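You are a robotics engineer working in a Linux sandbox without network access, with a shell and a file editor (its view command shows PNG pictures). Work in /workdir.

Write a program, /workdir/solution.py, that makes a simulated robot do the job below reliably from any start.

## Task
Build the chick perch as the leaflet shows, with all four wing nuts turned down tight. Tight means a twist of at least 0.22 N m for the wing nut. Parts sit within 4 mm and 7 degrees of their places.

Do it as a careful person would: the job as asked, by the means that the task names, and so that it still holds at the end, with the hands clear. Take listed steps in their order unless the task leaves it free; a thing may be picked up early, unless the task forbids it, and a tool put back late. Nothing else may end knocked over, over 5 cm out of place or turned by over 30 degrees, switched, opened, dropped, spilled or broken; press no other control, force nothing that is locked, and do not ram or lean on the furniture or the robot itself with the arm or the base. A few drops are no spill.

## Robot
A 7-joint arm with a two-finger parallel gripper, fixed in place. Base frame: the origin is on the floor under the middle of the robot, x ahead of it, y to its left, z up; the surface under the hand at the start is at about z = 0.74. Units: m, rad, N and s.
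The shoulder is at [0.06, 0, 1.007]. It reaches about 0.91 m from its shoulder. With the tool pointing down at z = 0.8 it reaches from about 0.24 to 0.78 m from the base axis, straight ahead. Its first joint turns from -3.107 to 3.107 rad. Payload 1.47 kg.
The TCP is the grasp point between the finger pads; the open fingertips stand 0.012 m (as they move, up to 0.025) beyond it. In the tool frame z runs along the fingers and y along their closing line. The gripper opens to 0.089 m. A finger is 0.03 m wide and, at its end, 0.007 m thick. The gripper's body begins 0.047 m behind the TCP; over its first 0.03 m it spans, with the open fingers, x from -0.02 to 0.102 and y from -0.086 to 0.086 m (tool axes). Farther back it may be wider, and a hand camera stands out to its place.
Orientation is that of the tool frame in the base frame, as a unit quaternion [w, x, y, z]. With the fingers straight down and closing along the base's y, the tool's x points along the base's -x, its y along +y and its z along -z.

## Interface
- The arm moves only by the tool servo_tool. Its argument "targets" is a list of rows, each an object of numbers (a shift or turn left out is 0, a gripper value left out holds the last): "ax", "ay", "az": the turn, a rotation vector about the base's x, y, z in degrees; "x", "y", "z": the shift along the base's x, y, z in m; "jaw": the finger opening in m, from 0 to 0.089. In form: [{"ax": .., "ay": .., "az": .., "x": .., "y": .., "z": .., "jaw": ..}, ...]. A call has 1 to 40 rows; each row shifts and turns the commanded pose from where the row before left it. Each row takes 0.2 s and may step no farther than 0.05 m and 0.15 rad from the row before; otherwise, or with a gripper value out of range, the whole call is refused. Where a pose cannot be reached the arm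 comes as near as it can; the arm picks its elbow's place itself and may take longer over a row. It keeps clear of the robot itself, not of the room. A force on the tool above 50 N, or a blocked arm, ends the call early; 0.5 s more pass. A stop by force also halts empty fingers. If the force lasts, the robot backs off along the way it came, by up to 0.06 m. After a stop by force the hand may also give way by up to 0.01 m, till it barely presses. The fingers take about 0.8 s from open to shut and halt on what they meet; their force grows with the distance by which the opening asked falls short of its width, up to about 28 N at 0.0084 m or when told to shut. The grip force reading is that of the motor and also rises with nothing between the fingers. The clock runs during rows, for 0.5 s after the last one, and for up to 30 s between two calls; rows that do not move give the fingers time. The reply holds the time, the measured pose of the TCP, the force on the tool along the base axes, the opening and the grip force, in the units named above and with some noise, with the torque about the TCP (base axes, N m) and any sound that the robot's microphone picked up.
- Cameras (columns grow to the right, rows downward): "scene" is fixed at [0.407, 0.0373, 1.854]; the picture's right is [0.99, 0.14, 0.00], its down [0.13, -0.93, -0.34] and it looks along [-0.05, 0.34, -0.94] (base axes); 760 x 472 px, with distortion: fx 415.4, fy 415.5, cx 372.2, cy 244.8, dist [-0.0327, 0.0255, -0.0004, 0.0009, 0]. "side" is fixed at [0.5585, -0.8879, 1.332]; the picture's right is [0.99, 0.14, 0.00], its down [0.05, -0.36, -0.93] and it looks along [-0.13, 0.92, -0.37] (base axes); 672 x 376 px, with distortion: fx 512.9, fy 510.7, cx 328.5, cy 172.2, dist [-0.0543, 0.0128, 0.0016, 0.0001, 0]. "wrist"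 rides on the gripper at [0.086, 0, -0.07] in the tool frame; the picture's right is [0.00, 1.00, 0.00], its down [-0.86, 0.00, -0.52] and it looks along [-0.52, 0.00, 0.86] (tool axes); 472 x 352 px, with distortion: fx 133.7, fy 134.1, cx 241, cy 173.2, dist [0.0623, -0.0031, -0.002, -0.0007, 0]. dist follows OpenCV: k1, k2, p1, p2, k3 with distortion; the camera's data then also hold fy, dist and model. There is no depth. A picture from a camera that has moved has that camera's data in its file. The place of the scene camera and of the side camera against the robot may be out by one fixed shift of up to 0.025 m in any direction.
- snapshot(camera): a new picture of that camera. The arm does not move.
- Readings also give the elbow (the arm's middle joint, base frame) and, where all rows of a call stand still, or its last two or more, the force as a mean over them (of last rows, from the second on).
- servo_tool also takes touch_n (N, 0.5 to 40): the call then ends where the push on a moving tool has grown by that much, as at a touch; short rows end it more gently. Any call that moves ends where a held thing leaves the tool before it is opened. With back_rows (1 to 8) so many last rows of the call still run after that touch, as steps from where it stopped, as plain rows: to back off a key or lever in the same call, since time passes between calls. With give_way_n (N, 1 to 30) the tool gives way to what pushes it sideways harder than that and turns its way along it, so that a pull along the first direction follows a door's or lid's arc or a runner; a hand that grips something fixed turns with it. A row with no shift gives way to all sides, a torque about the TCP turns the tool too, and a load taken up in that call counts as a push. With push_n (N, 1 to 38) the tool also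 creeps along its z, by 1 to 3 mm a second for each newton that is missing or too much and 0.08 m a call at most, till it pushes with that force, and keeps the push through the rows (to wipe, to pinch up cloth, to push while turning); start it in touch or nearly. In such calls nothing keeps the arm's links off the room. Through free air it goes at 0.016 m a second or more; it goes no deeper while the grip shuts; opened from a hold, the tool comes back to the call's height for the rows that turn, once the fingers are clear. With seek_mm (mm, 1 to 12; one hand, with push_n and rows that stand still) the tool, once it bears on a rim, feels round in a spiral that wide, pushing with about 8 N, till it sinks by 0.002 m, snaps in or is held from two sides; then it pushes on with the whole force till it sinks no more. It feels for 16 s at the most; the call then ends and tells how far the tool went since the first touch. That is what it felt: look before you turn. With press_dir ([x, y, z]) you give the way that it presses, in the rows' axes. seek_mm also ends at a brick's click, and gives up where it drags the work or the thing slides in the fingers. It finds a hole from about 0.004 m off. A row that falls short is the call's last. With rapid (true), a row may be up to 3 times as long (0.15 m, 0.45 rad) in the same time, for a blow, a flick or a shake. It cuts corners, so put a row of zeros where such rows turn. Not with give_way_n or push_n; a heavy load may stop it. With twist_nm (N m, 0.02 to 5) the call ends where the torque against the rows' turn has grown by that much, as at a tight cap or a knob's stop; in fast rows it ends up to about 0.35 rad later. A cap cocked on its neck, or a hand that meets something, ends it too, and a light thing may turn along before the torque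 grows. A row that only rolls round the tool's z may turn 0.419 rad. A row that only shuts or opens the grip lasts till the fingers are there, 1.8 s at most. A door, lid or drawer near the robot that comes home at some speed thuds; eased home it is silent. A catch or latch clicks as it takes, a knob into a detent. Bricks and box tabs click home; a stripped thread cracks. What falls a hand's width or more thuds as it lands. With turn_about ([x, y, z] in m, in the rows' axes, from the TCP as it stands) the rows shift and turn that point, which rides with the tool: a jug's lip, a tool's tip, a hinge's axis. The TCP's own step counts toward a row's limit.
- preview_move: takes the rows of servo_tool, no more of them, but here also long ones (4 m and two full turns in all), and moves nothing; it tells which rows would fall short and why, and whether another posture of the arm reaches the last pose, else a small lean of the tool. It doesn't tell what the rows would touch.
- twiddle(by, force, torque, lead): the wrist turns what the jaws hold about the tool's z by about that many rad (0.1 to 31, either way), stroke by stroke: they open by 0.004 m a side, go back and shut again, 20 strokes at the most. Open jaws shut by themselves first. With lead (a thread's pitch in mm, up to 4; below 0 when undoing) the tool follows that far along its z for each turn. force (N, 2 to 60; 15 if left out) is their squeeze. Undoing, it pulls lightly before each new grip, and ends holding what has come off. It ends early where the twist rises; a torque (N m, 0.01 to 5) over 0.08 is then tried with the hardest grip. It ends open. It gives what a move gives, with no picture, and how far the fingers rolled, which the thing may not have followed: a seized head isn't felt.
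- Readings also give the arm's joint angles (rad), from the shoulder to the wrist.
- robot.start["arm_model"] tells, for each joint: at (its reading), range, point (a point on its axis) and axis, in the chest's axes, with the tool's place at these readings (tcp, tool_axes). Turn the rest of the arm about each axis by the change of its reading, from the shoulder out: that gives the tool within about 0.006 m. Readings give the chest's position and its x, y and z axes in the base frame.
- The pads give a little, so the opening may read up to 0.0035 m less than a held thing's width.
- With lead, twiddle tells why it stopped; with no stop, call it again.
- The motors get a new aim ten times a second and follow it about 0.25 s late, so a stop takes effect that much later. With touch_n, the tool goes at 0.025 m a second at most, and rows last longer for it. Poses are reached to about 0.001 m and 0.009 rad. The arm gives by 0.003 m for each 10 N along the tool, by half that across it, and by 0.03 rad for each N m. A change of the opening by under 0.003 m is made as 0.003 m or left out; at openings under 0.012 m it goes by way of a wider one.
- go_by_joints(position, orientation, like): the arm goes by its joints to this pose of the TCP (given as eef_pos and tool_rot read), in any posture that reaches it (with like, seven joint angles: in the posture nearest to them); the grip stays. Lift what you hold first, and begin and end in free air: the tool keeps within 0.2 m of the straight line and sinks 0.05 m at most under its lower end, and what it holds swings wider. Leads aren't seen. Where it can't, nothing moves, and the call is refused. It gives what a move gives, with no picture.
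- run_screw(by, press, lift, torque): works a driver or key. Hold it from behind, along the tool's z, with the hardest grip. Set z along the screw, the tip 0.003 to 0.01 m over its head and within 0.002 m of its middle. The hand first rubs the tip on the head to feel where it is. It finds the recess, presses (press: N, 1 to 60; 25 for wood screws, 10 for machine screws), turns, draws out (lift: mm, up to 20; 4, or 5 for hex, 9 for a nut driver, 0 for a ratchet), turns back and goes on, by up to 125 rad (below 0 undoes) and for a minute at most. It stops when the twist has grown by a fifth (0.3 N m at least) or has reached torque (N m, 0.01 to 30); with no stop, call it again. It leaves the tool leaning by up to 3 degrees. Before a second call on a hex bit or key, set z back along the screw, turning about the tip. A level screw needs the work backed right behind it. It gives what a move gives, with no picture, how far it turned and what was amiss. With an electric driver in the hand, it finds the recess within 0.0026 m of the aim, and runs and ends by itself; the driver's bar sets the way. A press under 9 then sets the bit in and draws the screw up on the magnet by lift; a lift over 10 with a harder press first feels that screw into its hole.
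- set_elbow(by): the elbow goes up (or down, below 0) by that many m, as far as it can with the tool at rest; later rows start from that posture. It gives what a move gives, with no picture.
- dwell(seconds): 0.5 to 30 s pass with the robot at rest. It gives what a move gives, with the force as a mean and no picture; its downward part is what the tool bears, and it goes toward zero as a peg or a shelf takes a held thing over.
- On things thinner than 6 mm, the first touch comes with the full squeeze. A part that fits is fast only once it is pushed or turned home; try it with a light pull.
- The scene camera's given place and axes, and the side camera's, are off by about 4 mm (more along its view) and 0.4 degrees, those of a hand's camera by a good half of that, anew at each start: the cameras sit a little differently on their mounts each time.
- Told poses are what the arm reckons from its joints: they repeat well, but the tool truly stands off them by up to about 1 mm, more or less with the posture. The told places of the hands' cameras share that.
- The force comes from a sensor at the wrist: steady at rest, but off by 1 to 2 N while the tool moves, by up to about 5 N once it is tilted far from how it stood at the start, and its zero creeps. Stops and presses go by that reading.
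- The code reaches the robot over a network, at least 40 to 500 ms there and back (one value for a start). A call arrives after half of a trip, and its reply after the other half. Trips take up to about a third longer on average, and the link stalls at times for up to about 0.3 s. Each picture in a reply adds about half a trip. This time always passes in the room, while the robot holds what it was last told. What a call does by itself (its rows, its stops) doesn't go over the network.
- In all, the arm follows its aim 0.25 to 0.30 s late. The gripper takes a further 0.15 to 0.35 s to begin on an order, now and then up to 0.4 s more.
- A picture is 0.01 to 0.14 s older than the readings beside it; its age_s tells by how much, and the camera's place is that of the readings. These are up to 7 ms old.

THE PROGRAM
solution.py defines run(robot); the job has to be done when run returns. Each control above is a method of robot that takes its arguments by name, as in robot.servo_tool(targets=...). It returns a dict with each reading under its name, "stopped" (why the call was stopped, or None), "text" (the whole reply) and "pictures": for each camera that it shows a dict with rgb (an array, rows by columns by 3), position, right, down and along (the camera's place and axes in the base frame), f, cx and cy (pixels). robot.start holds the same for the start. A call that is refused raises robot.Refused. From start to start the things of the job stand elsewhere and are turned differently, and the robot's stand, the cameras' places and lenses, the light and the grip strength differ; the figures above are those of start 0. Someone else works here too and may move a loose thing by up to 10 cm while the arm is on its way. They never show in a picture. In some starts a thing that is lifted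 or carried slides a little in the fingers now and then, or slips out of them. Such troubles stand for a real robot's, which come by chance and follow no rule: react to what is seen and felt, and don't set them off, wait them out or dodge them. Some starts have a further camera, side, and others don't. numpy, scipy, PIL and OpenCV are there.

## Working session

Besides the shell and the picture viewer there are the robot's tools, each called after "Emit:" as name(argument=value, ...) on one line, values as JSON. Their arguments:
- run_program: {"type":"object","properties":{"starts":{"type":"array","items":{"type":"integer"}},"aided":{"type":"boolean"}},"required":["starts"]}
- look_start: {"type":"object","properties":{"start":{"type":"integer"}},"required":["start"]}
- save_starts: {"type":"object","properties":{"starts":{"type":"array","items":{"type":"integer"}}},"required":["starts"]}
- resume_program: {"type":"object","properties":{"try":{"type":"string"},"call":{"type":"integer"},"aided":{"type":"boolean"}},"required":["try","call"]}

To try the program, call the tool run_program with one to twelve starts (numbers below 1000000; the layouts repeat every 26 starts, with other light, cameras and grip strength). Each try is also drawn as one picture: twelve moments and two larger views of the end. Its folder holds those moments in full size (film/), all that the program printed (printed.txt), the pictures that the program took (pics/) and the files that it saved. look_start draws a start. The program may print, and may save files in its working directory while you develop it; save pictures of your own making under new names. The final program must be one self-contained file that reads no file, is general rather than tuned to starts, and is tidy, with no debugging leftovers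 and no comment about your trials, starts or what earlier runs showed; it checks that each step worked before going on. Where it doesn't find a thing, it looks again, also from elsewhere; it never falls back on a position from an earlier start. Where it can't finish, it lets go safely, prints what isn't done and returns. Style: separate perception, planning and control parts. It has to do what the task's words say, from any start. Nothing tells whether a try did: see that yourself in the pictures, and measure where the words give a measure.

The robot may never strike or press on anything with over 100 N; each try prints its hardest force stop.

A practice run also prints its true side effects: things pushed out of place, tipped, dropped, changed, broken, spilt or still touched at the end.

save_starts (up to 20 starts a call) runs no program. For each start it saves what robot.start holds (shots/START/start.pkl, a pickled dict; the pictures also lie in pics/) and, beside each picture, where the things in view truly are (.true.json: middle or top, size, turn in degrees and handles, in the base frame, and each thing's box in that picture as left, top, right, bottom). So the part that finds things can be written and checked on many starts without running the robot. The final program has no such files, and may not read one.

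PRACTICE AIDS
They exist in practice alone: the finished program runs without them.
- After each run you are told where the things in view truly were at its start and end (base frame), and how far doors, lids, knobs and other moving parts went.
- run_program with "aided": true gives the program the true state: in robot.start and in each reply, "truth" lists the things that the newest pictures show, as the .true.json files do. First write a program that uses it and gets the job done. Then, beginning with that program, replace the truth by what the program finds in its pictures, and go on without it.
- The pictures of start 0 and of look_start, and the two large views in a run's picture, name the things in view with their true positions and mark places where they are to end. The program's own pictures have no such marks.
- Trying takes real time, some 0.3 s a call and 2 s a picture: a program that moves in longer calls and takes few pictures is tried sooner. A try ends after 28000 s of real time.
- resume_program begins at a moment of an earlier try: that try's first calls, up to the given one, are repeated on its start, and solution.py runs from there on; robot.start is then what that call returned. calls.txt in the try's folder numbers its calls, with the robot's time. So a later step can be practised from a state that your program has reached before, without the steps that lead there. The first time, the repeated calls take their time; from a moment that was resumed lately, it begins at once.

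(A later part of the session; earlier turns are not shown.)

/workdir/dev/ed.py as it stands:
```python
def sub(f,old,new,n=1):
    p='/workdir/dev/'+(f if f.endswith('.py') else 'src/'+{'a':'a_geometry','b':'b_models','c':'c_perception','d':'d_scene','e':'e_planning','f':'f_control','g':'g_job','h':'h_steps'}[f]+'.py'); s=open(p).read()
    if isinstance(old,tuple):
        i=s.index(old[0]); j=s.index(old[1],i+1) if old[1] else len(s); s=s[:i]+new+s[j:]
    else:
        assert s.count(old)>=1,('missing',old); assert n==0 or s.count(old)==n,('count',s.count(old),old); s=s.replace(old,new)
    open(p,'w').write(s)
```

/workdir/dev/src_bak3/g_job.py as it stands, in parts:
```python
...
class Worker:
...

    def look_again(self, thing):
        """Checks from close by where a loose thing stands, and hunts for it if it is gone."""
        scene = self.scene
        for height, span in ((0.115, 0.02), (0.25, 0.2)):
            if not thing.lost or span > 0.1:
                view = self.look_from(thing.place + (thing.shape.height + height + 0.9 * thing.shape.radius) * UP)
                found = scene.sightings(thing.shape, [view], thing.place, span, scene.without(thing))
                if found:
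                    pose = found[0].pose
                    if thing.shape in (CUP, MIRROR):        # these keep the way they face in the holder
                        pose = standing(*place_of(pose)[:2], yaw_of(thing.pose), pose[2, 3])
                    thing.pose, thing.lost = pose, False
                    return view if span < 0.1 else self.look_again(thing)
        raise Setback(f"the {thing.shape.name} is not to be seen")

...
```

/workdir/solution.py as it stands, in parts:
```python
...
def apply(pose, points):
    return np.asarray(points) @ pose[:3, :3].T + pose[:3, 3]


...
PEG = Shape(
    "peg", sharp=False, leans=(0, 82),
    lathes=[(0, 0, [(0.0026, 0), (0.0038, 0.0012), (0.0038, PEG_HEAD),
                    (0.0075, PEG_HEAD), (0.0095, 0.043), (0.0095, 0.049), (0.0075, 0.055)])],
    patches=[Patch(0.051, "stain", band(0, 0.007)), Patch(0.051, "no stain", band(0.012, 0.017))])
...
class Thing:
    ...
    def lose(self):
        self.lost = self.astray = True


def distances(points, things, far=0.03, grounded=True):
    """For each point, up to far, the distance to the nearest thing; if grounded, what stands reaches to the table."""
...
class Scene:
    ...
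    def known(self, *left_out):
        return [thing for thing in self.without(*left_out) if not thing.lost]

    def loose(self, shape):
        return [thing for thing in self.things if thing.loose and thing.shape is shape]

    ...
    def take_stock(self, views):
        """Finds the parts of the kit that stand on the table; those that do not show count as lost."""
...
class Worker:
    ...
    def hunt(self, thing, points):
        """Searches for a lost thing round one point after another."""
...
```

```bash
cd /workdir/dev; ls src; wc -l src/*; cat build.sh; sed -n 1,200p src/g_job.py
```

```text
a_geometry.py
b_models.py
c_perception.py
d_scene.py
e_planning.py
f_control.py
g_job.py
h_steps.py
   136 src/a_geometry.py
   315 src/b_models.py
   466 src/c_perception.py
   236 src/d_scene.py
   442 src/e_planning.py
   117 src/f_control.py
   323 src/g_job.py
   295 src/h_steps.py
  2330 total
#!/bin/bash
cd /workdir/dev; cat src/[a-z]_*.py > sol.py
if [ "$1" = test ]; then cat sol.py harness.py > ../solution.py; fi
if [ "$1" = final ]; then cp sol.py ../solution.py; fi
true


# ======================================================================================
# The job
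# ======================================================================================

SURE, LIKELY = 0.33, 0.15               # scores of a search that end a hunt at once, and that will do at its end
BASE_MATCH = 0.45


class Worker:
    """Finds, fetches and carries parts; what it holds rides on the tool at self.grip."""

    def __init__(self, robot):
        self.arm, self.scene = Arm(robot), Scene()
        self.held, self.grip, self.width = None, None, None
        self.survey_heights = cycle((0.26, 0.32, 0.23))

    # ---------------------------------------------------------------- moving

    def outline(self):
        """Points on the hand and on what it holds, in the tool frame."""
        hand = hand_skin(round(self.arm.gap, 3))
        return np.vstack([hand, apply(self.grip, self.held.shape.skin)]) if self.held else hand

    def obstacles(self):
        return self.scene.without(self.held)

    def go(self, goal, roughly=False):
        """Takes the tool to a pose by a clear way; roughly means that as near as the arm gets will do."""
        arm = self.arm
        for _ in range(3):
            by = route(self.scene, arm.aim, goal) if self.held and self.held.shape not in RAILS else ()
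            free = arm.follow(*travel(arm.aim, goal, self.outline(), self.obstacles(), bool(self.held), by))
            self.check_hold()
            if not free or norm(arm.force) > 7:
                raise Setback("the arm has met something")
            arm.raise_elbow()
            if (abs(step_between(arm.tool, goal)) < 6 * SLACK).all():
                return
        if not roughly:
            raise Setback("the arm does not get to its goal")

    def open_to(self, opening):
        """Sets the empty fingers, after rising to where they have room for it."""
        arm = self.arm
        if abs(opening - arm.gap) > 0.003:
            sweep = np.vstack([hand_skin(round(gap, 3)) for gap in np.linspace(arm.gap, opening, 3)])
            tool = clear_above(arm.aim, sweep, self.obstacles())
            if tool[2, 3] > arm.aim[2, 3] + 0.005:
                arm.follow([tool])
            arm.send([opening])

    def withdraw(self):
        self.go(within_reach([0.38, azimuth(place_of(self.arm.tool)), HIGH, 0, 0, 0]))

    def check_hold(self):
        """Raises a setback if what was held has left the fingers, or has turned over in them."""
        arm, thing = self.arm, self.held
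        if thing is None:
            return
        thing.pose = arm.tool @ self.grip
        if arm.gap < self.width - 0.004:
            arm.send([STILL] * 3)
        if arm.gap < 0.002:
            self.held = None
            thing.pose = standing(*thing.place[:2], yaw_of(thing.pose), min(thing.place[2], TABLE + thing.shape.radius))
            thing.lose()
            raise Slip(f"the {thing.shape.name} slipped out of the fingers")
        if abs(arm.gap - self.width) > 0.004:
            self.width, thing.astray = arm.gap, True
            raise Setback(f"the {thing.shape.name} has shifted in the fingers")

    # ---------------------------------------------------------------- looking

    def look_from(self, eye):
        """A view from as near to eye as the camera gets."""
        if not self.held:
            self.open_to(WIDE_OPEN)
            if abs(self.arm.joints[2]) > 0.8:           # the upper arm has wound itself round
                self.withdraw()
                self.arm.unwind()
        tool = viewpoint(eye, self.outline(), self.obstacles())
        if tool is not None:
            self.go(tool, roughly=True)
        return self.arm.look()

    def look_about(self, point, size):
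        """Views of the table round a point, from above and from four sides, for a thing of some size."""
        bearings = azimuth(point) + np.arange(4) * np.pi / 2
        eyes = point[:2] + np.vstack([np.zeros(2), (0.1 + 0.3 * size) * np.c_[np.cos(bearings), np.sin(bearings)]])
        tops = [thing.top for thing in self.scene.built if norm((thing.place - point)[:2]) < thing.shape.radius + 0.05]
        return [self.look_from(np.r_[eye, max([TABLE + 0.19 + 0.4 * size, *np.add(tops, 0.09)])]) for eye in eyes]

    def look_round(self, radius=0.42):
        """Views of the whole table from high above."""
        bearings = np.arange(-40, 111, 30) * DEG
        views = []
        for bearing in bearings[::1 if azimuth(place_of(self.arm.tool)) < bearings.mean() else -1]:
            self.go(from_polar([radius, bearing, HIGH, 0, 0, -30 * DEG]), roughly=True)
            views.append(self.arm.look())
        return views

    def survey(self):
        """Finds the table, the base and all the parts, and learns the camera's true mount from the base."""
        arm = self.arm
        arm.unwind()
        views = []
        for radius in (0.42, 0.5, 0.35):
            views += self.look_round(radius)
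            scene = Scene.from_overview(views)
            if scene.complete:
                break
        if scene.base is None:
            raise Setback("the base is not to be seen")
        self.scene, close = scene, []
        for roll, tilt in ((-140, 0), (-70, 0), (0, 25), (70, 0), (140, 0)):
            self.go(hand_down(scene.base.place + 0.2 * UP, azimuth(scene.base.place) + roll * DEG, tilt * DEG))
            close.append(arm.look())
        close += [self.look_from(eye) for eye in survey_eyes(scene, next(self.survey_heights))]
        pose, score = fit(BASE, scene.base.pose, close, [], (0.01, 0.01, 0.001, 0, 0, 0.05), (5, 4, 3, 2, 1.5, 1.5),
                          calibrate=True)
        if score < BASE_MATCH:
            raise Setback("the base is not where it seemed to be")
        scene.move_base(pose)
        arm.mount = inv(close[0].told) @ close[0].camera
        for view in views:
            view.camera = view.told @ arm.mount
        if not scene.find_holder(views + close):
            raise Setback("the cup and the mirror are not to be seen")
        scene.take_stock(views + close)

    def hunt(self, thing, points):
        """Searches for a lost thing round one point after another."""
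        best = Sighting(None, 0.0)
        for point in points:
            for _ in range(2):
                found = self.scene.search(thing, self.look_about(point, thing.shape.radius), point)
                point, before = apply(found.pose, thing.shape.middle), point
                if found.score < 0.1 or norm((point - before)[:2]) < 0.05:
                    break
            best = best_of([best, found])
            if best.score > SURE:
                break
        if best.score < LIKELY:
            raise Setback(f"the {thing.shape.name} is not to be seen")
        thing.pose, thing.lost = best.pose, False

    def locate(self, thing):
        """Checks from close by where a loose thing and its neighbours are, hunting for any that is gone."""
        scene = self.scene
        for _ in range(3):
            if thing.lost:
                self.hunt(thing, hunting_grounds(scene, thing.middle))
            view = self.look_from(np.r_[thing.middle[:2], thing.top + 0.115 + 0.9 * thing.shape.radius])
            scene.check(thing, view)
            for other in scene.gone_from(view):
                other.lose()
                with suppress(Setback):
                    self.hunt(other, [other.middle])
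            if not thing.lost:
                return view
        raise Setback(f"the {thing.shape.name} is not where it seemed to be")

    def sight_base(self, views, about):
        """Brings the base's pose up to date, most exactly round a point."""
        scene = self.scene
        attempt = partial(fit, BASE, scene.base.pose, views, scene.known(scene.base), pivot=shift(*about))
        found = attempt((0.002, 0.002, 0.0006, 0, 0, 0.012))
        if found.score < 0.7:
            found = best_of([found, attempt((0.01, 0.01, 0.0006, 0, 0, 0.05), (12, 8, 5, 3, 2, 1.5))])
        if found.score < BASE_MATCH:
            raise BaseMoved("the base has moved")
        scene.move_base(found.pose)

    def sight_held(self, view, slide=0.003):
        """Brings the held thing's pose in the hand up to date."""
        self.check_hold()
        self.held.pose = refined_in_hand(self.held.shape, self.held.pose, view, self.scene.known(self.held), slide)
        self.grip = inv(view.tool) @ self.held.pose

    # ---------------------------------------------------------------- taking and letting go

    def take(self, thing, grasp, view):
        """Picks a thing up by a grasp that was planned from a view."""
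        arm, others = self.arm, self.scene.known(thing)
        way, lowest = way_out(grasp.tool), apply(grasp.tool, hand_skin(grasp.opening))[:, 2].min()
        way *= (thing.top + (0.024 if thing.astray else 0.008) - lowest) / way[2]
        self.open_to(grasp.opening)
        self.go(within_reach(to_polar(shift(*way) @ grasp.tool)))
        views, before = [view, arm.look()], thing.pose
        thing.pose = refined(thing.shape, before, views, others).pose
        if not shows(thing, views[-1], others):
            thing.pose = before
            thing.lose()
            raise Setback(f"the {thing.shape.name} is no longer where it was")
        goal = thing.pose @ inv(before) @ grasp.tool
        arm.settle(shift(*way * (arm.aim[2, 3] - goal[2, 3]) / way[2]) @ goal)
        if trouble := self.clasp(thing, grasp, goal):
            thing.shunned.append(grasp.tool)
```

```bash
cd /workdir/dev; sed -n 200,323p src/g_job.py; cat src/h_steps.py
```

```text
            thing.shunned.append(grasp.tool)
            thing.lost = thing.astray
            arm.send([grasp.opening])
            arm.feel(way, 8, 0.005)
            raise Setback(trouble)

    def clasp(self, thing, grasp, goal):
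        """Brings the open fingers to their goal, shuts them and lifts; gives what went wrong, or None."""
        arm, name = self.arm, thing.shape.name
        if not any(arm.feel_to(goal, 4, 0.003) for _ in range(2)) and arm.height > goal[2, 3] + 0.002:
            return f"the hand met something on its way to the {name}"
        arm.send([0.0])
        if not max(0.002, grasp.width - 0.005) < arm.gap < grasp.width + 0.003:
            return f"the fingers did not close well on the {name}"
        miss = apply(inv(arm.tool), place_of(goal))         # the pads make up for it only along their closing line
        self.held, self.width, self.grip = thing, arm.gap, shift(miss[0], 0, miss[2]) @ grasp.grip
        for _ in range(2):
            lifted = arm.feel_to(shift(z=0.025) @ goal, 8, 0.005)
            self.check_hold()
            if lifted:
                return None
        self.held = None
        return f"the {name} is stuck"

    def let_go(self):
        """Opens the fingers a little and draws them off the thing."""
        arm, thing = self.arm, self.held
        thing.pose, self.held = arm.tool @ self.grip, None
        arm.send([arm.gap + 2 * SPARES[1] + 0.001])
        rise = thing.top + 0.012 - apply(arm.tool, self.outline())[:, 2].min()
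        arm.feel(np.clip(rise, 0.005, 0.06) * way_out(arm.tool), 5, 0.005)

    def hover(self, pose, point=(0, 0, 0), lift=0.0):
        """Lifts the held thing a little and sets it over a pose, most exactly at a point of it."""
        arm = self.arm
        tool = pose @ inv(self.grip)
        tool[2, 3] = arm.aim[2, 3] + lift
        if lift:
            arm.follow([shift(z=lift) @ arm.aim], [tool])
        arm.settle(tool)
        lever = apply(self.grip, point)
        arm.settle(shift(*((tool - arm.tool)[:2, :3] @ lever)) @ tool)

    def set_down(self):
        """Leaves the held thing on a free part of the table, as upright as the grip allows."""
        arm, thing = self.arm, self.held
        for poses in resting_poses(thing.shape, free_spot(self.scene, thing)):
            seat = seating(self.grip, self.width, [shift(z=0.002) @ pose for pose in poses], self.scene.known(thing))
            if seat is not None:
                break
        else:
            raise Setback(f"there is no room to set the {thing.shape.name} down")
        seat = shift(z=-0.002) @ seat
        self.go(shift(z=0.02) @ seat @ inv(self.grip))
        self.sight_held(arm.look())
        self.hover(seat)
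        arm.lower_to((seat @ inv(self.grip))[2, 3] - 0.008, 2, 0.0015)
        self.check_hold()
        self.let_go()
        thing.pose = plainest(thing.shape, seat)
        if lean_of(seat) < RIGHTING * DEG:
            thing.pose = standing(*thing.middle[:2], yaw_of(seat))
        thing.shunned.clear()

    def drag_out(self, thing):
        """Slides a thing that the fingers cannot get round into the open."""
        arm, plan = self.arm, drag(self.scene, thing)
        thing.shunned.clear()
        if plan is None:
            thing.lose()
            raise Setback(f"the {thing.shape.name} cannot be got at")
        tool, way, pressing = plan
        self.open_to(0.0)
        self.go(way_in(tool)[0])
        if arm.feel_to(way_in(tool)[-1], 4, 0.004):
            touched = not arm.lower_to(tool[2, 3] - 0.005 * pressing, 2, 0.0015)
            if touched:
                arm.send([np.r_[(-1 if pressing else 2) * GRID * UP, 0, 0, 0]])
            arm.feel(way, 10, 0.004)
        for pose in way_in(arm.aim)[::-3]:
            arm.feel_to(pose, 8, 0.005)
        thing.pose = shift(*way) @ thing.pose
        thing.lose()

    def fetch(self, shape, seats, rise):
        """Picks up the handiest loose part of a kind; one that has fallen or is hard to get at is first put right."""
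        scene = self.scene

        def effort(thing):
            grasp = direct_grasp(thing, seats, scene.known(thing), rise)
            return (10 if grasp is None else grasp.cost) - 30 * thing.astray + 7 * thing.tries

        thing = min(scene.loose(shape), key=effort)
        thing.tries += 1
        for _ in range(5):
            view = self.locate(thing)
            if grasp := direct_grasp(thing, seats, scene.known(thing), rise):
                return self.take(thing, grasp, view)
            if grasp := rough_grasp(thing, free_spot(scene, thing), scene.known(thing)):
                self.take(thing, grasp, view)
                self.set_down()
            else:
                self.drag_out(thing)
        raise Setback(f"the {shape.name} cannot be taken squarely")

    def recover(self, setback):
        """Gets clear of the work after a setback, and leaves what is held in a safe place."""
        arm = self.arm
        with suppress(Setback):
            arm.feel(0.04 * UP, 6, 0.004)
            self.check_hold()
            if self.held:
                self.set_down()
        if thing := self.held:
            with suppress(Setback):
                arm.lower_to(TABLE, 3, 0.004)
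                self.let_go()
            thing.lose()
        with suppress(Setback):
            self.withdraw()
            if not self.held:
                arm.unwind()
            if isinstance(setback, BaseMoved):
                self.scene.find_base(self.look_round())


ATTEMPTS = 8
LEEWAY = 0.02                                           # the arm must be able to hold a part so far over its mouth
TIGHT_TWIST = 0.4                                       # N m; well over what the task calls tight
CLEAR_OF_WINGS, ROUND_THE_HUB = 0.048, 0.021            # openings of the fingers about a wing nut
WING_LAG = 33 * DEG                                     # how far pads round the hub turn before they meet the wings
FIRST_ROLL, THREADING = 150 * DEG, 230 * DEG            # the wrist's roll when a nut meets its bolt, and its first turn


class Builder(Worker):
    """Carries out the leaflet's steps. A seat is the pose of a part that is built in, and its mouth is how much
    higher the part is when it just clears what it goes onto."""

    # ---------------------------------------------------------------- what all steps share

    def build_in(self, shape, owner, seat, twists, mouth, insert, early=0.0):
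        """Fetches a part and has insert bring it to its seat on the owner; the hand goes no lower than early over it.

        insert lets go of the part and tells whether it was felt to go home.
        """
        seats, rise = spun(shift(z=early) @ seat, twists), mouth - early + LEEWAY
        if not self.held:
            self.fetch(shape, [owner.pose @ seat for seat in seats], rise)
        thing = self.held
        chosen = seating(self.grip, self.width, [owner.pose @ seat for seat in seats], self.obstacles(), rise)
        if chosen is None:
            raise Setback(f"the {shape.name} cannot be brought to its place")
        seat = shift(z=-early) @ inv(owner.pose) @ chosen
        try:
            self.present(owner, seat, mouth)
            felt = insert(owner.pose @ seat)
        except Slip:
            if norm((thing.place - place_of(owner.pose @ seat))[:2]) > 0.02:
                raise
            felt = False
        self.confirm(thing, owner.pose @ seat, mouth, felt)
        return thing

    def present(self, owner, seat, mouth):
        """Holds the part just over its mouth, and measures both on the way there."""
        arm, scene = self.arm, self.scene
        views = []
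        for rise, back in ((0.035, 0.05), (0.007, 0.0)):
            tool = shift(z=mouth + rise) @ owner.pose @ seat @ inv(self.grip)
            if back:
                self.go(clear_above(shift(*-back * tool[:2, 0]) @ tool, self.outline(), self.obstacles()))
            else:                       # gently, as the part may have slid down in the fingers
                self.go(shift(z=LEEWAY - rise) @ tool)
                arm.lower_to(tool[2, 3], 3, 0.004)
            views.append(arm.look())
            self.sight_held(views[-1])
            if self.held.shape in RAILS and lacks_hole(self.held.pose, views[-1]):
                self.held.lose()
                raise Setback("the rail's hole is not where it seemed to be")
            self.sight_base(views, apply(owner.pose, place_of(seat)))
            if owner is not scene.base:
                spread, pivot = (0.002, 0.001, 0.0003, 0, 0, 0.005), owner.pose @ shift(*place_of(seat))
                owner.pose = fit(owner.shape, owner.pose, views, scene.known(owner), spread, (3, 2, 1.5), pivot).pose

    def work_in(self, seat, touch, near=0.004, pace=0.002, review=None, wall=np.inf):
        """Lowers the held part to its seat, and feels round for the way on wherever it is held up.

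        review, if given, is called at each such touch. A sideways push of wall tells that the part is in
        after all, and only seems held up because it has slid down in the fingers.
        """
        arm = self.arm
        aim, least, lift, unloaded = seat, np.inf, 0.0, arm.force
        while True:
            floor = (seat @ inv(self.grip))[2, 3]
            self.hover(aim, lift=lift)
            enclosed = lift and norm((arm.force - unloaded)[:2]) > wall
            arm.lower_to(floor - 0.003, touch, pace)
            if near < arm.height - floor < least - GRID:
                arm.lower_to(floor - 0.003, touch + 2, pace / 2)
            self.check_hold()
            left = arm.height - floor
            if left <= near or enclosed:
                return
            if left < least - GRID:
                least, aims = left, probes(aim)
            aim, lift = next(aims, None), 0.003
            if aim is None:
                raise Setback(f"the {self.held.shape.name} does not go in")
            if review:
                review()

    def confirm(self, thing, seat, mouth, felt):
        """Looks whether a part that is out of the hand sits at its seat, and if so counts it as built in."""
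        scene, name = self.scene, thing.shape.name
        views = [self.arm.look()]
        pose, score = scene.over_seat(thing, seat, 0.0, views)
        if not (felt and score > 0.5 and norm(place_of(pose) - place_of(seat)) < 0.003):
            thing.pose = shift(z=mouth) @ seat
            aside = place_of(seat) - apply(scene.base.pose, [-0.02, 0, place_of(seat)[2] - TABLE])
            views.append(self.look_from(apply(seat, thing.shape.middle) + 0.08 * aside / norm(aside) + 0.14 * UP))
            pose, score = scene.over_seat(thing, seat, mouth, views, doubt=0.1 * felt)
        thing.pose, thing.loose, thing.lost = pose, True, False
        if score < (0.25 if felt else 0.4):
            thing.lose()
            raise Setback(f"the {name} is not at its place")
        if norm(place_of(pose) - place_of(seat)) > 0.004:
            thing.astray = True
            raise Setback(f"the {name} has not gone home")
        thing.pose, thing.loose = shift(z=seat[2, 3] - pose[2, 3]) @ pose, False

    # ---------------------------------------------------------------- ways to put a part in; each lets go of it

    def slide_on(self, seat, touch, early=0.0, near=0.004, pace=0.002):
        self.work_in(shift(z=early) @ seat, touch, near, pace, wall=2.5)
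        self.let_go()
        return True

    def sight_tip(self, top, aside):
        """Measures a peg that has missed its hole: the touch tells its height, and a look from aside its lean."""
        arm, sunk = self.arm, top - self.held.place[2]
        if sunk < 0.004:
            self.grip = inv(arm.tool) @ shift(z=sunk) @ self.held.pose
            arm.follow([shift(z=0.004) @ arm.aim], [shift(*aside + 0.004 * UP) @ arm.aim])
            self.sight_held(arm.look(), slide=0.0002)

    def push_peg(self, seat, side):
        """Works the peg into the rail and on into the runner, and pushes it home with the fingertips."""
        arm = self.arm
        review = partial(self.sight_tip, seat[2, 3] + PEG_HEAD, -0.02 * side * self.scene.base.pose[:3, 1])
        self.work_in(shift(z=PEG_HEAD - 0.011) @ seat, 2.5, pace=0.0008, review=review)
        runner_hole = apply(self.scene.base.pose, [NOTCH_X, side * HOLE_Y, 0])
        self.work_in(standing(*runner_hole[:2], yaw_of(seat), seat[2, 3] + 0.009), 5, 0.005)
        arm.send([np.r_[2 * GRID * UP, 0, 0, 0]])
        if arm.feel(0.005 * arm.tool[:3, 1], 2, 0.0005):
            raise Setback("no hole holds the peg from the side")
        self.let_go()
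        press = hand_down(np.r_[runner_hole[:2], seat[2, 3] + PEG.height + fingertip(0.0)], yaw_of(arm.tool))
        arm.send([0.0, *pieces(step_between(arm.aim, shift(z=0.02) @ press), 0.01)])
        for push in (14, 24):
            arm.lower_to(press[2, 3] - 0.006, push)
            if (proud := arm.height - press[2, 3]) < 0.003:
                break
        arm.send([*pieces(np.r_[0.02 * UP, 0, 0, 0], 0.01), 0.04])
        return abs(proud) < 0.003

    def hang_on_bolts(self, seat):
        """Lowers a rail, tipped a little, so that first one hole and then the other is felt onto its bolt."""
        arm = self.arm
        first = np.array([HOLE_Y * np.sign(self.grip[0, 0]), 0, 0])     # the hole on the camera's side
        pitch = turn(y=1.5 * DEG * np.sign(first[0]))
        aim, point, steps = seat @ pitch, first, iter(spiral(3))
        middle, floor, lift = aim, (seat @ inv(self.grip))[2, 3], 0.0
        unloaded = arm.torque
        while True:
            self.hover(aim, point, lift)
            arm.lower_to(floor + 0.01, 3)
            self.check_hold()
            if arm.height < floor + 0.013:
                return self.slide_on(aim @ inv(pitch), 5)
            if point is first:
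                arm.send([np.r_[-GRID * UP, 0, 0, 0], STILL, STILL])
                if (arm.torque - unloaded) @ np.cross(seat[:3, :3] @ first, UP) < 0:
                    middle, point, steps = aim, -first, iter(spiral(3))
            step, lift = next(steps, None), 0.003
            if step is None:
                raise Setback("the rail does not go over the bolts")
            along, across = (seat[:2, :2].T @ step) * GRID
            if point is first:
                aim = shift(*step * GRID) @ middle
            else:
                aim = middle @ shift(along) @ shift(*first) @ turn(z=-across / (2 * first[0])) @ shift(*-first)

    def thread_on(self, seat):
        """Turns the held nut onto its bolt until a light pull no longer lifts it."""
        arm = self.arm
        floor = (seat @ inv(self.grip))[2, 3]
        for step in [np.zeros(2), *spiral(1)]:
            self.hover(shift(*step * 1.5 * GRID) @ seat)
            arm.lower_to(floor - 0.006, 3)
            self.check_hold()
            arm.send(arm.rolling(-THREADING), push_n=4)
            height, gap = arm.height, arm.gap
            arm.feel(0.006 * UP, 7, 0.001)
            if arm.height < height + 0.0025 or arm.gap < gap - 0.0004:      # held down, or the hub's taper slides
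                self.held = None
                arm.send([CLEAR_OF_WINGS])
                return True
            arm.send([np.r_[0.003 * UP, 0, 0, 0], *arm.rolling(THREADING)])
        raise Setback("the wing nut does not take the thread")

    def run_down(self, foot):
        """Turns a started nut down to its foot's place and then tight; False if the twist never rises.

        On the way down the pads stand loose round the hub and only push the wings along.
        """
        arm = self.arm
        goal = hand_down(foot + (0.003 + fingertip(0.016)) * UP, azimuth(foot) + FIRST_ROLL - THREADING)
        self.open_to(CLEAR_OF_WINGS)
        if norm(step_between(arm.tool, goal)) > 0.05:
            self.go(shift(z=0.025) @ goal)
            arm.feel_to(goal, 6)
        arm.settle(goal)
        lag, tight = 0.0, False
        for _ in range(16):
            roll = to_polar(arm.aim)[3]
            back = lag + np.pi * (roll + lag + np.pi < ROLL_LIMIT)
            stroke, lag = FIRST_ROLL - THREADING - WING_LAG - roll - back, WING_LAG
            if not arm.send([CLEAR_OF_WINGS, *arm.rolling(back), STILL, ROUND_THE_HUB, *arm.rolling(stroke)],
                            twist_nm=0.15):
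                arm.send([CLEAR_OF_WINGS, *arm.rolling(WING_LAG), STILL, 0.0])
                lag, tight = 0.0, not arm.send(arm.rolling(-60 * DEG, 2 * DEG), twist_nm=TIGHT_TWIST)
                if tight:
                    break
        arm.send([CLEAR_OF_WINGS])
        arm.feel(0.03 * UP, 5, 0.005)
        return tight

    # ---------------------------------------------------------------- the leaflet's steps

    def lay_pale_rail(self):
        self.build_in(PALE_RAIL, self.scene.base, standing(NOTCH_X, 0, 90 * DEG, NOTCH_Z), ALONG, RUNNER_Z - NOTCH_Z,
                      partial(self.slide_on, touch=3, near=0.0015))

    def set_peg(self, side):
        rail = self.scene.built_at(PALE_RAIL, NOTCH_X, 0)
        hole = side * HOLE_Y * np.sign(rail.pose[:3, 0] @ self.scene.base.pose[:3, 1])
        self.build_in(PEG, rail, shift(hole, 0, RAIL_Z - PEG_HEAD), ALL_ROUND, PEG_HEAD,
                      partial(self.push_peg, side=side), early=0.007)

    def set_spacer(self, x, side, level):
        foot = RUNNER_Z + level * SPACER_Z
        mouth = BOLT_TOP[x] - foot
        early = max(0.0, mouth - 0.088)                 # a long bolt would meet the gripper's body
        self.build_in(SPACER, self.scene.base, shift(x, side * HOLE_Y, foot), ALL_ROUND, mouth,
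                      partial(self.slide_on, touch=3, early=early, near=0.006), early)

    def hang_rail(self, x, level):
        foot = RUNNER_Z + level * SPACER_Z
        self.build_in(STAINED_RAIL, self.scene.base, standing(x, 0, 90 * DEG, foot), ALONG, BOLT_TOP[x] - foot + 0.002,
                      self.hang_on_bolts)

    def screw_nut(self, x, side, level):
        base, bolt = self.scene.base, shift(x, side * HOLE_Y, BOLT_TOP[x])
        nut = self.scene.built_at(NUT, x, side * HOLE_Y)
        if nut is None:
            self.fetch(NUT, spun(base.pose @ bolt, ALL_ROUND), LEEWAY)
            twist = azimuth(place_of(base.pose @ bolt)) + FIRST_ROLL - yaw_of(base.pose @ inv(self.grip))
            nut = self.build_in(NUT, base, bolt, (twist / DEG,), 0.0, self.thread_on)
        foot = apply(base.pose, [x, side * HOLE_Y, RUNNER_Z + level * SPACER_Z + RAIL_Z])
        tight = self.run_down(foot)
        self.confirm(nut, shift(*foot), 0.007, tight)
        if not tight:
            raise Setback("the wing nut does not come tight")

    def plug(self, shape, x, level, twists):
        """The bolts keep a rail's socket midway between them."""
        seat = shift(x, 0, RUNNER_Z + level * SPACER_Z + RAIL_Z - STUB)
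        self.build_in(shape, self.scene.base, seat, twists, STUB, partial(self.slide_on, touch=2.5, pace=0.001))

    def steps(self):
        """The leaflet's steps in their order, as what each does and how."""
        sides = ((-1, "right"), (1, "left"))
        rows = ((FRONT_X, 1, "front"), (REAR_X, 2, "rear"))
        yield "find the kit", self.survey
        yield "lay the pale rail in the notches", self.lay_pale_rail
        for side, hand in sides:
            yield f"set the {hand} peg", partial(self.set_peg, side)
        for (x, level, name), (side, hand) in product(
                ((REAR_X, 0, "first rear"), (FRONT_X, 0, "front"), (REAR_X, 1, "second rear")), sides):
            yield f"put the {name} {hand} spacer on its bolt", partial(self.set_spacer, x, side, level)
        for x, level, name in rows:
            yield f"put the {name} stained rail on its bolts", partial(self.hang_rail, x, level)
        for (x, level, name), (side, hand) in product(rows, sides):
            yield f"turn the {name} {hand} wing nut down tight", partial(self.screw_nut, x, side, level)
        yield "put the cup in the front rail", partial(self.plug, CUP, FRONT_X, 1, ALONG + ACROSS)
        yield "put the mirror in the rear rail", partial(self.plug, MIRROR, REAR_X, 2, (-90,))

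    def attempt(self, step):
        """Tries a step several times; gives what last went wrong, or None once it has worked."""
        for _ in range(ATTEMPTS):
            try:
                return step()
            except Setback as setback:
                trouble = setback
                self.recover(setback)
        return trouble


def run(robot):
    builder = Builder(robot)
    steps = list(builder.steps())
    for index, (_, step) in enumerate(steps):
        if trouble := builder.attempt(step):
            print(f"Stopped: {trouble}. Not done: " + "; ".join(name for name, _ in steps[index:]) + ".")
            break
    else:
        print("The chick perch is built.")
    with suppress(Setback):
        builder.withdraw()
```

```bash
cd /workdir/dev; cat src/d_scene.py
```

```text
LEAST_SCORE = {BASE: 0.55, LEAFLET: 0.3, PALE_RAIL: 0.6, STAINED_RAIL: 0.4, SPACER: 0.45, PEG: 0.35, NUT: 0.12,
               CUP: 0.4, MIRROR: 0.3, HOLDER: 0.12}
CLOSE_SCORE = 0.3                       # the least for a part that stands upright and is seen from close by
KIT = {PALE_RAIL: 1, STAINED_RAIL: 2, MIRROR: 1, CUP: 1, SPACER: 6, PEG: 2, NUT: 4}


def cell_for(shape):
    """A map's cell that suits the size of a shape's features."""
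    return {BASE: 0.005, LEAFLET: 0.007, NUT: 0.0015}.get(shape, 0.003 if shape in (*RAILS, HOLDER) else 0.002)


def feet_of(shape):
    """The heights at which a loose part may stand: on the table and, for some, in the holder."""
    return (TABLE, TABLE + SOCKET_Z) if shape in SOCKETS else (TABLE,)


def is_upright(shape, pose):
    return max(lean_of(pose) * shape.height, abs(shape.skin[:, :2] @ pose[2, :2]).max()) < 0.002


def plainest(shape, pose):
    """Of the poses in which a thing looks the same, the one that is simplest to plan with."""
    pose = pose @ shift(*shape.middle)
    (x, y, z), away = place_of(pose), away_at(place_of(pose))
    if shape in (SPACER, *RAILS) and pose[:3, 2] @ (UP - 0.2 * away) < 0:
        pose = pose @ turn(x=np.pi)
    if is_upright(shape, pose):
        pose = standing(x, y, yaw_of(pose), z)
    elif shape.period == 0:
        level = np.cross(UP, pose[:3, 2] - 0.001 * away)
        pose = standing(x, y, np.arctan2(level[1], level[0]), z) @ turn(x=lean_of(pose))
    return pose @ shift(*-shape.middle)


def refitted(shape, pose, views, things, spread, **options):
    """A fit, after which a rail that lies flat is put right along itself."""
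    pose, score = fit(shape, pose, views, things, spread, **options)
    return Sighting(slid(pose, views).pose if shape in RAILS and lean_of(pose) < 0.5 else pose, score)


def refined(shape, pose, views, things):
    """A sighting of a thing at rest, fitted to the views from a first guess."""
    twist = min(0.15, 0.004 / shape.radius)
    if is_upright(shape, pose):
        return refitted(shape, pose, views, things, (0.004, 0.004, 0.0005, 0, 0, twist * (shape.period > 0)))
    return refitted(shape, pose, views, things, (0.003, 0.003, 0.0007, 0.03, 0.03, twist),
                    pivot=shift(*apply(pose, shape.middle)))


def refined_in_hand(shape, pose, view, things, slide):
    """The pose of a held thing, which may have slid so far down the pads or, if it is long, swung in them."""
    pads = view.tool @ shift(z=fingertip(view.gap) - 0.008)
    pads[:3, 2] = way_out(view.tool)
    pads[:3, 0] = np.cross(pads[:3, 1], pads[:3, 2])
    spread = {**dict.fromkeys(RAILS, (0.001, 0.0004, slide, 0.005, 0.03, 0.005)),
              PEG: (0.0005, 0.0002, slide, 0.04, 0.06, 0),
              MIRROR: (0.0005, 0.0002, slide, 0, 0.015, 0)}.get(shape, (0.0005, 0.0002, slide, 0, 0, 0))
    return refitted(shape, pose, [view], things, spread, reaches=(5, 3, 2, 1.5), pivot=pads).pose


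class Scene:
    """What is known of the table and the things on it."""

    def __init__(self):
        self.things = [Thing(ROBOT_FOOT, standing(*SHOULDER[:2]))]
        self.table = None
        self.base = None

    @classmethod
    def from_overview(cls, views):
        """The table, the base and the leaflet, as far as views from high above show them."""
        scene = cls()
        scene.trace_table(views)
        for shape in (BASE, LEAFLET):
            for pose, _ in scene.sightings(shape, views, scene.middle, 0.7, scene.things):
                scene.add(shape, pose)
        scene.base = next((thing for thing in scene.things if thing.shape is BASE), None)
        if scene.base:
            scene.fit_base(scene.base.pose, views)
        return scene

    @property
    def complete(self):
        return {BASE, LEAFLET} <= {thing.shape for thing in self.things}

    @property
    def built(self):
        return [thing for thing in self.things if thing.shape in KIT and not thing.loose]

    def add(self, shape, pose, loose=False):
        self.things.append(Thing(shape, pose, loose))
        return self.things[-1]

    def without(self, *left_out):
        return [thing for thing in self.things if thing not in left_out]

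    def known(self, *left_out):
        return [thing for thing in self.without(*left_out) if not thing.lost]

    def loose(self, shape):
        return [thing for thing in self.things if thing.loose and thing.shape is shape]

    def within_table(self, points):
        """How far points lie inside the table's outline."""
        frame, half = self.table
        return (half - abs(apply(inv(frame), points)[..., :2])).min(-1)

    @property
    def middle(self):
        return place_of(self.table[0])

    def trace_table(self, views):
        """The table is the least rectangle round the largest stretch of cloth, taken across what lies on it."""
        steps = np.arange(-1.1, 1.1, 0.008)
        cloth = ndimage.binary_opening(from_above(views, "cloth", TABLE, steps, steps)[0] > 0.5, iterations=2)
        labels, _ = ndimage.label(ndimage.binary_dilation(cloth, iterations=8))
        rows, columns = np.nonzero(cloth & (labels == np.argmax(np.bincount(labels.ravel(), cloth.ravel()))))
        points = np.stack([steps[columns], steps[rows]], 1)
        boxes = {yaw: np.percentile(points @ turn(z=yaw)[:2, :2], [0.4, 99.6], axis=0) for yaw in np.arange(90) * DEG}
        yaw = min(boxes, key=lambda yaw: np.ptp(boxes[yaw], axis=0).prod())
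        self.table = turn(z=yaw) @ standing(*boxes[yaw].mean(0)), np.ptp(boxes[yaw], axis=0) / 2

    def move_base(self, pose):
        """Puts the base, with all that is built onto it, at a new pose."""
        motion = pose @ inv(self.base.pose)
        for thing in [self.base, *self.built]:
            thing.pose = motion @ thing.pose

    def fit_base(self, guess, views):
        pose, score = fit(BASE, guess, views, [], (0.01, 0.01, 0, 0, 0, 0.05), (5, 4, 3, 2))
        if score > LEAST_MATCH:
            self.move_base(pose)

    def find_base(self, views):
        """Finds the base anew after it has been moved."""
        self.fit_base(spot(BASE, views, self.base.place, 0.15, cell=cell_for(BASE))[0].pose, views)

    def sightings(self, shape, views, middle, span, apart_from, foot=TABLE, most=1):
        """Poses of an upright shape that none of the given things accounts for, the likeliest first."""
        found, taken = [], list(apart_from)
        rough = (LEAFLET, ROBOT_FOOT) if shape is NUT else (LEAFLET, ROBOT_FOOT, HOLDER)
        covers = [thing for thing in taken if thing.shape not in rough]
        for pose, score in spot(shape, views, middle, span, covers, foot, cell_for(shape), most=60):
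            core = apply(pose, [0, 0, 0.8 * shape.height])
            on_table = self.within_table(apply(pose, shape.core)).min() > -0.03
            if score > LEAST_SCORE[shape] and on_table and distances(core[None], taken)[0] > 0.002:
                pose, match = refined(shape, pose, views, apart_from) if shape in KIT else (pose, 1)
                if match > LEAST_MATCH:
                    found.append(Sighting(pose, score * match))
                    taken.append(Thing(shape, pose))
            if len(found) > most + 2:
                break
        return sorted(found, key=lambda sighting: -sighting.score)[:most]

    def find_holder(self, views):
        """Finds the holder, which shows by the cup and the mirror in it and keeps both square; False if it does not."""
        guess, score = spot(HOLDER, views, self.middle, 0.7, self.things, cell=cell_for(HOLDER))[0]
        if score < LEAST_SCORE[HOLDER]:
            return False
        cup, mirror = (place_of(refined(shape, guess @ socket, views, self.things).pose)
                       for shape, socket in SOCKETS.items())
        guess = standing(*cup[:2], np.arctan2(mirror[0] - cup[0], cup[1] - mirror[1]))
        parts = [self.add(shape, guess @ socket, loose=True) for shape, socket in SOCKETS.items()]
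        holder = self.add(HOLDER, fit(HOLDER, guess, views, self.things, (0.001, 0.001, 0, 0, 0, 0.03)).pose)
        for thing, place in zip(parts, (cup, mirror)):
            thing.pose = standing(*place[:2], yaw_of(holder.pose), place[2])
        return True

    def take_stock(self, views):
        """Finds the parts of the kit that stand on the table; those that do not show count as lost."""
        for shape, count in KIT.items():
            if shape not in SOCKETS:
                for pose, _ in self.sightings(shape, views, self.middle, 0.7, self.things, most=count):
                    self.add(shape, pose, loose=True)
        for peg in self.loose(PEG):     # one that touches something may be leaning on it
            if distances(apply(peg.pose, PEG.skin), self.known(peg)).min() < 0.004:
                peg.lose()
        for shape, count in KIT.items():
            for _ in range(count - len(self.loose(shape))):
                self.add(shape, standing(*self.middle[:2], z=TABLE - shape.height), loose=True).lose()

    def check(self, thing, view):
        """Brings a loose thing's pose up to date from a close view; if it is not there, it is lost."""
        shape, others = thing.shape, self.known(thing)
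        if is_upright(shape, thing.pose):
            for pose, score in self.sightings(shape, [view], thing.place, 0.02, others, thing.place[2]):
                if score > CLOSE_SCORE:
                    twist = yaw_of(pose) - yaw_of(thing.pose)
                    twist = (twist + shape.period / 2) % shape.period - shape.period / 2 if shape.period else 0.0
                    thing.pose = shift(*place_of(pose) - thing.place) @ thing.pose @ turn(z=twist)
                    return
        if thing.astray:
            thing.pose = refined(shape, thing.pose, [view], others).pose
        if not (thing.astray and shows(thing, view, others)):
            thing.lose()

    def gone_from(self, view):
        """The loose things near the camera at whose places a view shows nothing but the cloth."""
        gone = []
        for thing in self.known():
            if thing.loose and norm((thing.place - place_of(view.camera))[:2]) < 0.16:
                bare, seen = bare_share(thing, view, self.known(thing))
                if seen > 0.5 and bare > (0.92 if thing.shape in SHINY else 0.7):
                    gone.append(thing)
        return gone

    def search(self, thing, views, point, span=0.22):
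        """The best sighting of a lost thing near a point, however it may lie."""
        shape, others = thing.shape, self.known(thing)
        clues = [Clues(view, others, self.within_table) for view in views]
        under_rails = [other for other in others if other.loose or other.shape is not STAINED_RAIL]
        found = [search(shape, clues, things, point, span) for things in (others, under_rails)]
        for foot in feet_of(shape):
            for pose, _ in self.sightings(shape, views, point, span, others, foot):
                score = likeness(shape, pose[None, :3, :3], apply(pose, shape.middle)[None], clues)[0]
                found.append(Sighting(pose, 1.2 * score))
        pose, score = best_of(found)
        if shape in RAILS:
            pose = aligned(shape, pose, views, others)
        return Sighting(plainest(shape, refined(shape, plainest(shape, pose), views, others).pose), score)

    def built_at(self, shape, x, y):
        """The part of a kind that is built in at a place on the base, or None."""
        place = apply(self.base.pose, [x, y, 0])
        near = (thing for thing in self.built if norm((thing.place - place)[:2]) < 0.02)
        return next((thing for thing in near if thing.shape is shape), None)

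    def over_seat(self, thing, seat, height, views, doubt=0.0):
        """The best sighting of a part at its seat or, if it scores more by doubt, up to some height over it."""
        twists = range(0, 180, 15) if thing.shape is NUT else (0,)
        spread = (0.0015, 0.0015, 0.002, 0, 0, 0.05)
        sightings = (fit(thing.shape, shift(z=rise) @ pose, views, self.known(thing), spread)
                     for rise, pose in product(np.arange(0, height + 0.003, 0.005), spun(seat, twists)))
        return max(sightings, key=lambda found: found.score - doubt * (found.pose[2, 3] > seat[2, 3] + 0.0025))
```

```bash
cd /workdir/dev; cp -r src src_bak10; cat ed.py | head -30; cat > e1.py <<'EOF'
from ed import sub
sub('d', '''        for peg in self.loose(PEG):     # one that touches something may be leaning on it
            if distances(apply(peg.pose, PEG.skin), self.known(peg)).min() < 0.004:
                peg.lose()
''', '')
sub('d', '''    def check(self, thing, view):
''', '''    def touches(self, thing):
        return distances(apply(thing.pose, thing.shape.skin), self.known(thing)).min() < 0.004

    def check(self, thing, view):
''')
sub('g', '''        scene.take_stock(views + close)
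''', '''        scene.take_stock(views + close)
        for peg in scene.loose(PEG):
            if not peg.lost and scene.touches(peg):     # it may be leaning
                self.look_again(peg)
''')
sub('g', '''    def locate(self, thing):
''', '''    def look_again(self, thing):
        """Searches round the place of a thing that is in doubt; if it does not show there, it stays lost."""
        thing.lose()
        with suppress(Setback):
            self.hunt(thing, [thing.middle])

    def locate(self, thing):
''')
sub('g', '''                other.lose()
                with suppress(Setback):
                    self.hunt(other, [other.middle])
''', '''                self.look_again(other)
''')
EOF
python3 e1.py; ./build.sh test; python3 -c "import ast;ast.parse(open('/workdir/solution.py').read())"; grep -n "def lose" -A8 src/*.py; cat harness.py | head -80
```

```text
def sub(f,old,new,n=1):
    p='/workdir/dev/'+(f if f.endswith('.py') else 'src/'+{'a':'a_geometry','b':'b_models','c':'c_perception','d':'d_scene','e':'e_planning','f':'f_control','g':'g_job','h':'h_steps'}[f]+'.py'); s=open(p).read()
    if isinstance(old,tuple):
        i=s.index(old[0]); j=s.index(old[1],i+1) if old[1] else len(s); s=s[:i]+new+s[j:]
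    else:
        assert s.count(old)>=1,('missing',old); assert n==0 or s.count(old)==n,('count',s.count(old),old); s=s.replace(old,new)
    open(p,'w').write(s)
src/b_models.py:278:    def lose(self):
src/b_models.py-279-        self.lost = self.astray = True
src/b_models.py-280-
src/b_models.py-281-
src/b_models.py-282-def distances(points, things, far=0.03, grounded=True):
src/b_models.py-283-    """For each point, up to far, the distance to the nearest thing; if grounded, what stands reaches to the table."""
src/b_models.py-284-    least = np.full(len(points), far)
src/b_models.py-285-    for thing in things:
src/b_models.py-286-        local = apply(inv(thing.pose), points)


# ---- test harness (not part of the program) ----
import pickle as _pk, time as _time, traceback as _tb
np.set_printoptions(precision=1, suppress=True, linewidth=200)
_log = open('log.txt', 'w'); _vf = open('views.pkl', 'wb'); _S = dict(n=0, calls=0, truth=[], b=None, clock=0)
_NAMES = {'spacer': 'round spacer', 'peg': 'wooden peg', 'cup': 'treat cup', 'mirror': 'small mirror'}
def L(*a): print(*a, file=_log, flush=True)
def _true(shape, pose):
    c = apply(pose, [0, 0, shape.height / 2]); n = _NAMES.get(shape.name, shape.name)
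    ts = [t for t in _S['truth'] if t['name'] == n]
    if not ts: return ''
    t = min(ts, key=lambda t: norm(np.array(t['centre']) - c)); e = (c - t['centre']) * 1e3
    if norm(e) > 60: return 'notruth'
    dy = (yaw_of(pose) / DEG - t['yaw'] + 90) % 180 - 90 if shape.period else 0
    return f"err{e} yaw{dy:.1f} tilt{t['tilt']}"
CHAOS = {}
_C = dict(rng=None, seen={}, plan=None)
def _chaos(robot, name, kw):
    b = _S['b']
    if not CHAOS or name != 'servo_tool' or not b or not b.held or len(kw) > 1 or len(kw['targets']) < 9: return None
    if _C['rng'] is None:
        _C['rng'] = np.random.default_rng(int(np.asarray(robot.start['pictures']['wrist']['rgb'], int).sum()))
        _C['plan'] = {k: set(_C['rng'].permutation(n)[:m]) for k, (n, m) in CHAOS.items()}
    nm = b.held.shape.name; seen = _C['seen'].setdefault(nm, [])
    if b.held in seen or _S.get('in') != 'present': return None
    seen.append(b.held)
    if len(seen) - 1 not in _C['plan'].get(nm, ()): return None
    rows = kw['targets']; k = int(_C['rng'].integers(1, len(rows) - 4))
    L('!! CHAOS', nm, k, len(rows)); print('drop', nm)
    rows = [dict(r) for r in rows[:k + 3]]; rows[k]['jaw'] = min(0.089, b.arm.gap + 0.03)
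    robot.servo_tool(targets=rows); r = dict(robot.servo_tool(targets=[{'jaw': 0.0}])); r['stopped'] = 'chaos'; _S['calls'] += 1
    return r
class _Proxy:
    def __init__(s, r): s.r = r; s.start = r.start; s.Refused = r.Refused
    def __getattr__(s, name):
        def call(**kw):
            r = _chaos(s.r, name, kw) or getattr(s.r, name)(**kw); _S['calls'] += 1
            if 'truth' in r and name == 'snapshot': _S['truth'] = r['truth']
            if 'eef_pos' in r:
                _S['clock'] = r['clock']
                rows = kw.get('targets', []); tot = np.array([sum(x.get(k, 0) for x in rows) for k in ('x', 'y', 'z', 'az')]) * [1e3, 1e3, 1e3, 1]
                L('      #%d' % _S['calls'], name[:5], len(rows), tot, [x['jaw'] for x in rows if 'jaw' in x] or '', {k: v for k, v in kw.items() if k != 'targets'} or '',
                  '->', np.array(r['eef_pos']) * 1e3, 'F', r.get('mean force', r['contact_force']), 'T', r['wrist_torque'], 'g', r['finger_gap'], 'q', np.round(np.array(r['joint angles'])[[0, 1, 2, 4, 6]] / DEG).astype(int),
                  str(r['stopped'] or '')[:60], ' | '.join(l[:90] for l in r['text'].split('\n') if 'sound' in l or 'heard' in l or 'short' in l))
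            if name == 'snapshot':
                p = dict(r['pictures']['wrist']); p['rgb'] = cv2.imencode('.png', p['rgb'])[1]; b = _S['b']
                _pk.dump(dict(pic=p, tool=b.arm.tool, gap=b.arm.gap, mount=b.arm.mount, truth=r.get('truth'), call=_S['calls'],
                              things=[(t.shape.name, t.pose, t.loose) for t in b.scene.things], held=b.held and (b.held.shape.name, b.grip)), _vf); _vf.flush()
                L('    view', _S['n'], '#%d' % _S['calls']); _S['n'] += 1
            return r
        return call
_fit = fit
def fit(shape, pose, views, things, spread, *a, **k):
    r = _fit(shape, pose, views, things, spread, *a, **k); piv = k.get('pivot'); piv = pose if piv is None else piv
    d = inv(piv) @ r.pose @ inv(pose) @ piv
    if not _S.get('quiet'): L('    fit', shape.name, len(views), 'score %.2f' % r.score, 'moved', place_of(d) * 1e3, turn_between(np.eye(4), d) / DEG, _true(shape, r.pose))
    return r
_sightings = Scene.sightings
def _s2(self, shape, *a, **k):
    r = _sightings(self, shape, *a, **k); L('    spot', shape.name, [round(float(x.score), 2) for x in r[:8]]); return r
Scene.sightings = _s2
def _wrap(cls, name):
    f = getattr(cls, name)
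    def g(self, *a, **k):
        L('  >', name, *[getattr(x, 'name', None) or getattr(getattr(x, 'shape', None), 'name', '') for x in a], 't=%.0f' % _S['clock'])
        _S['in'] = name
        try: return f(self, *a, **k)
        except Setback as e:
            if not getattr(e, 'told', 0): e.told = 1; L('!! SETBACK', e); print('#%d' % _S['calls'], str(e).replace('the ', '')[:44])
            raise
    setattr(cls, name, g)
for _n in ('take', 'let_go', 'set_down', 'locate', 'hunt', 'drag_out', 'fetch', 'present', 'work_in', 'confirm', 'thread_on', 'run_down', 'recover', 'survey', 'lay_pale_rail', 'set_peg', 'set_spacer', 'hang_rail', 'screw_nut', 'plug'):
    _wrap(Builder, _n)
_transfer = transfer
def transfer(*a, **k):
    g = _transfer(*a, **k)
    if g is not None: L('    grasp cost %.1f open %.0f lean %.0f' % (g.cost, g.opening * 1e3, np.arccos(min(1, -g.tool[2, 2])) / DEG))
    return g
def _quiet(cls, name, tag):
```

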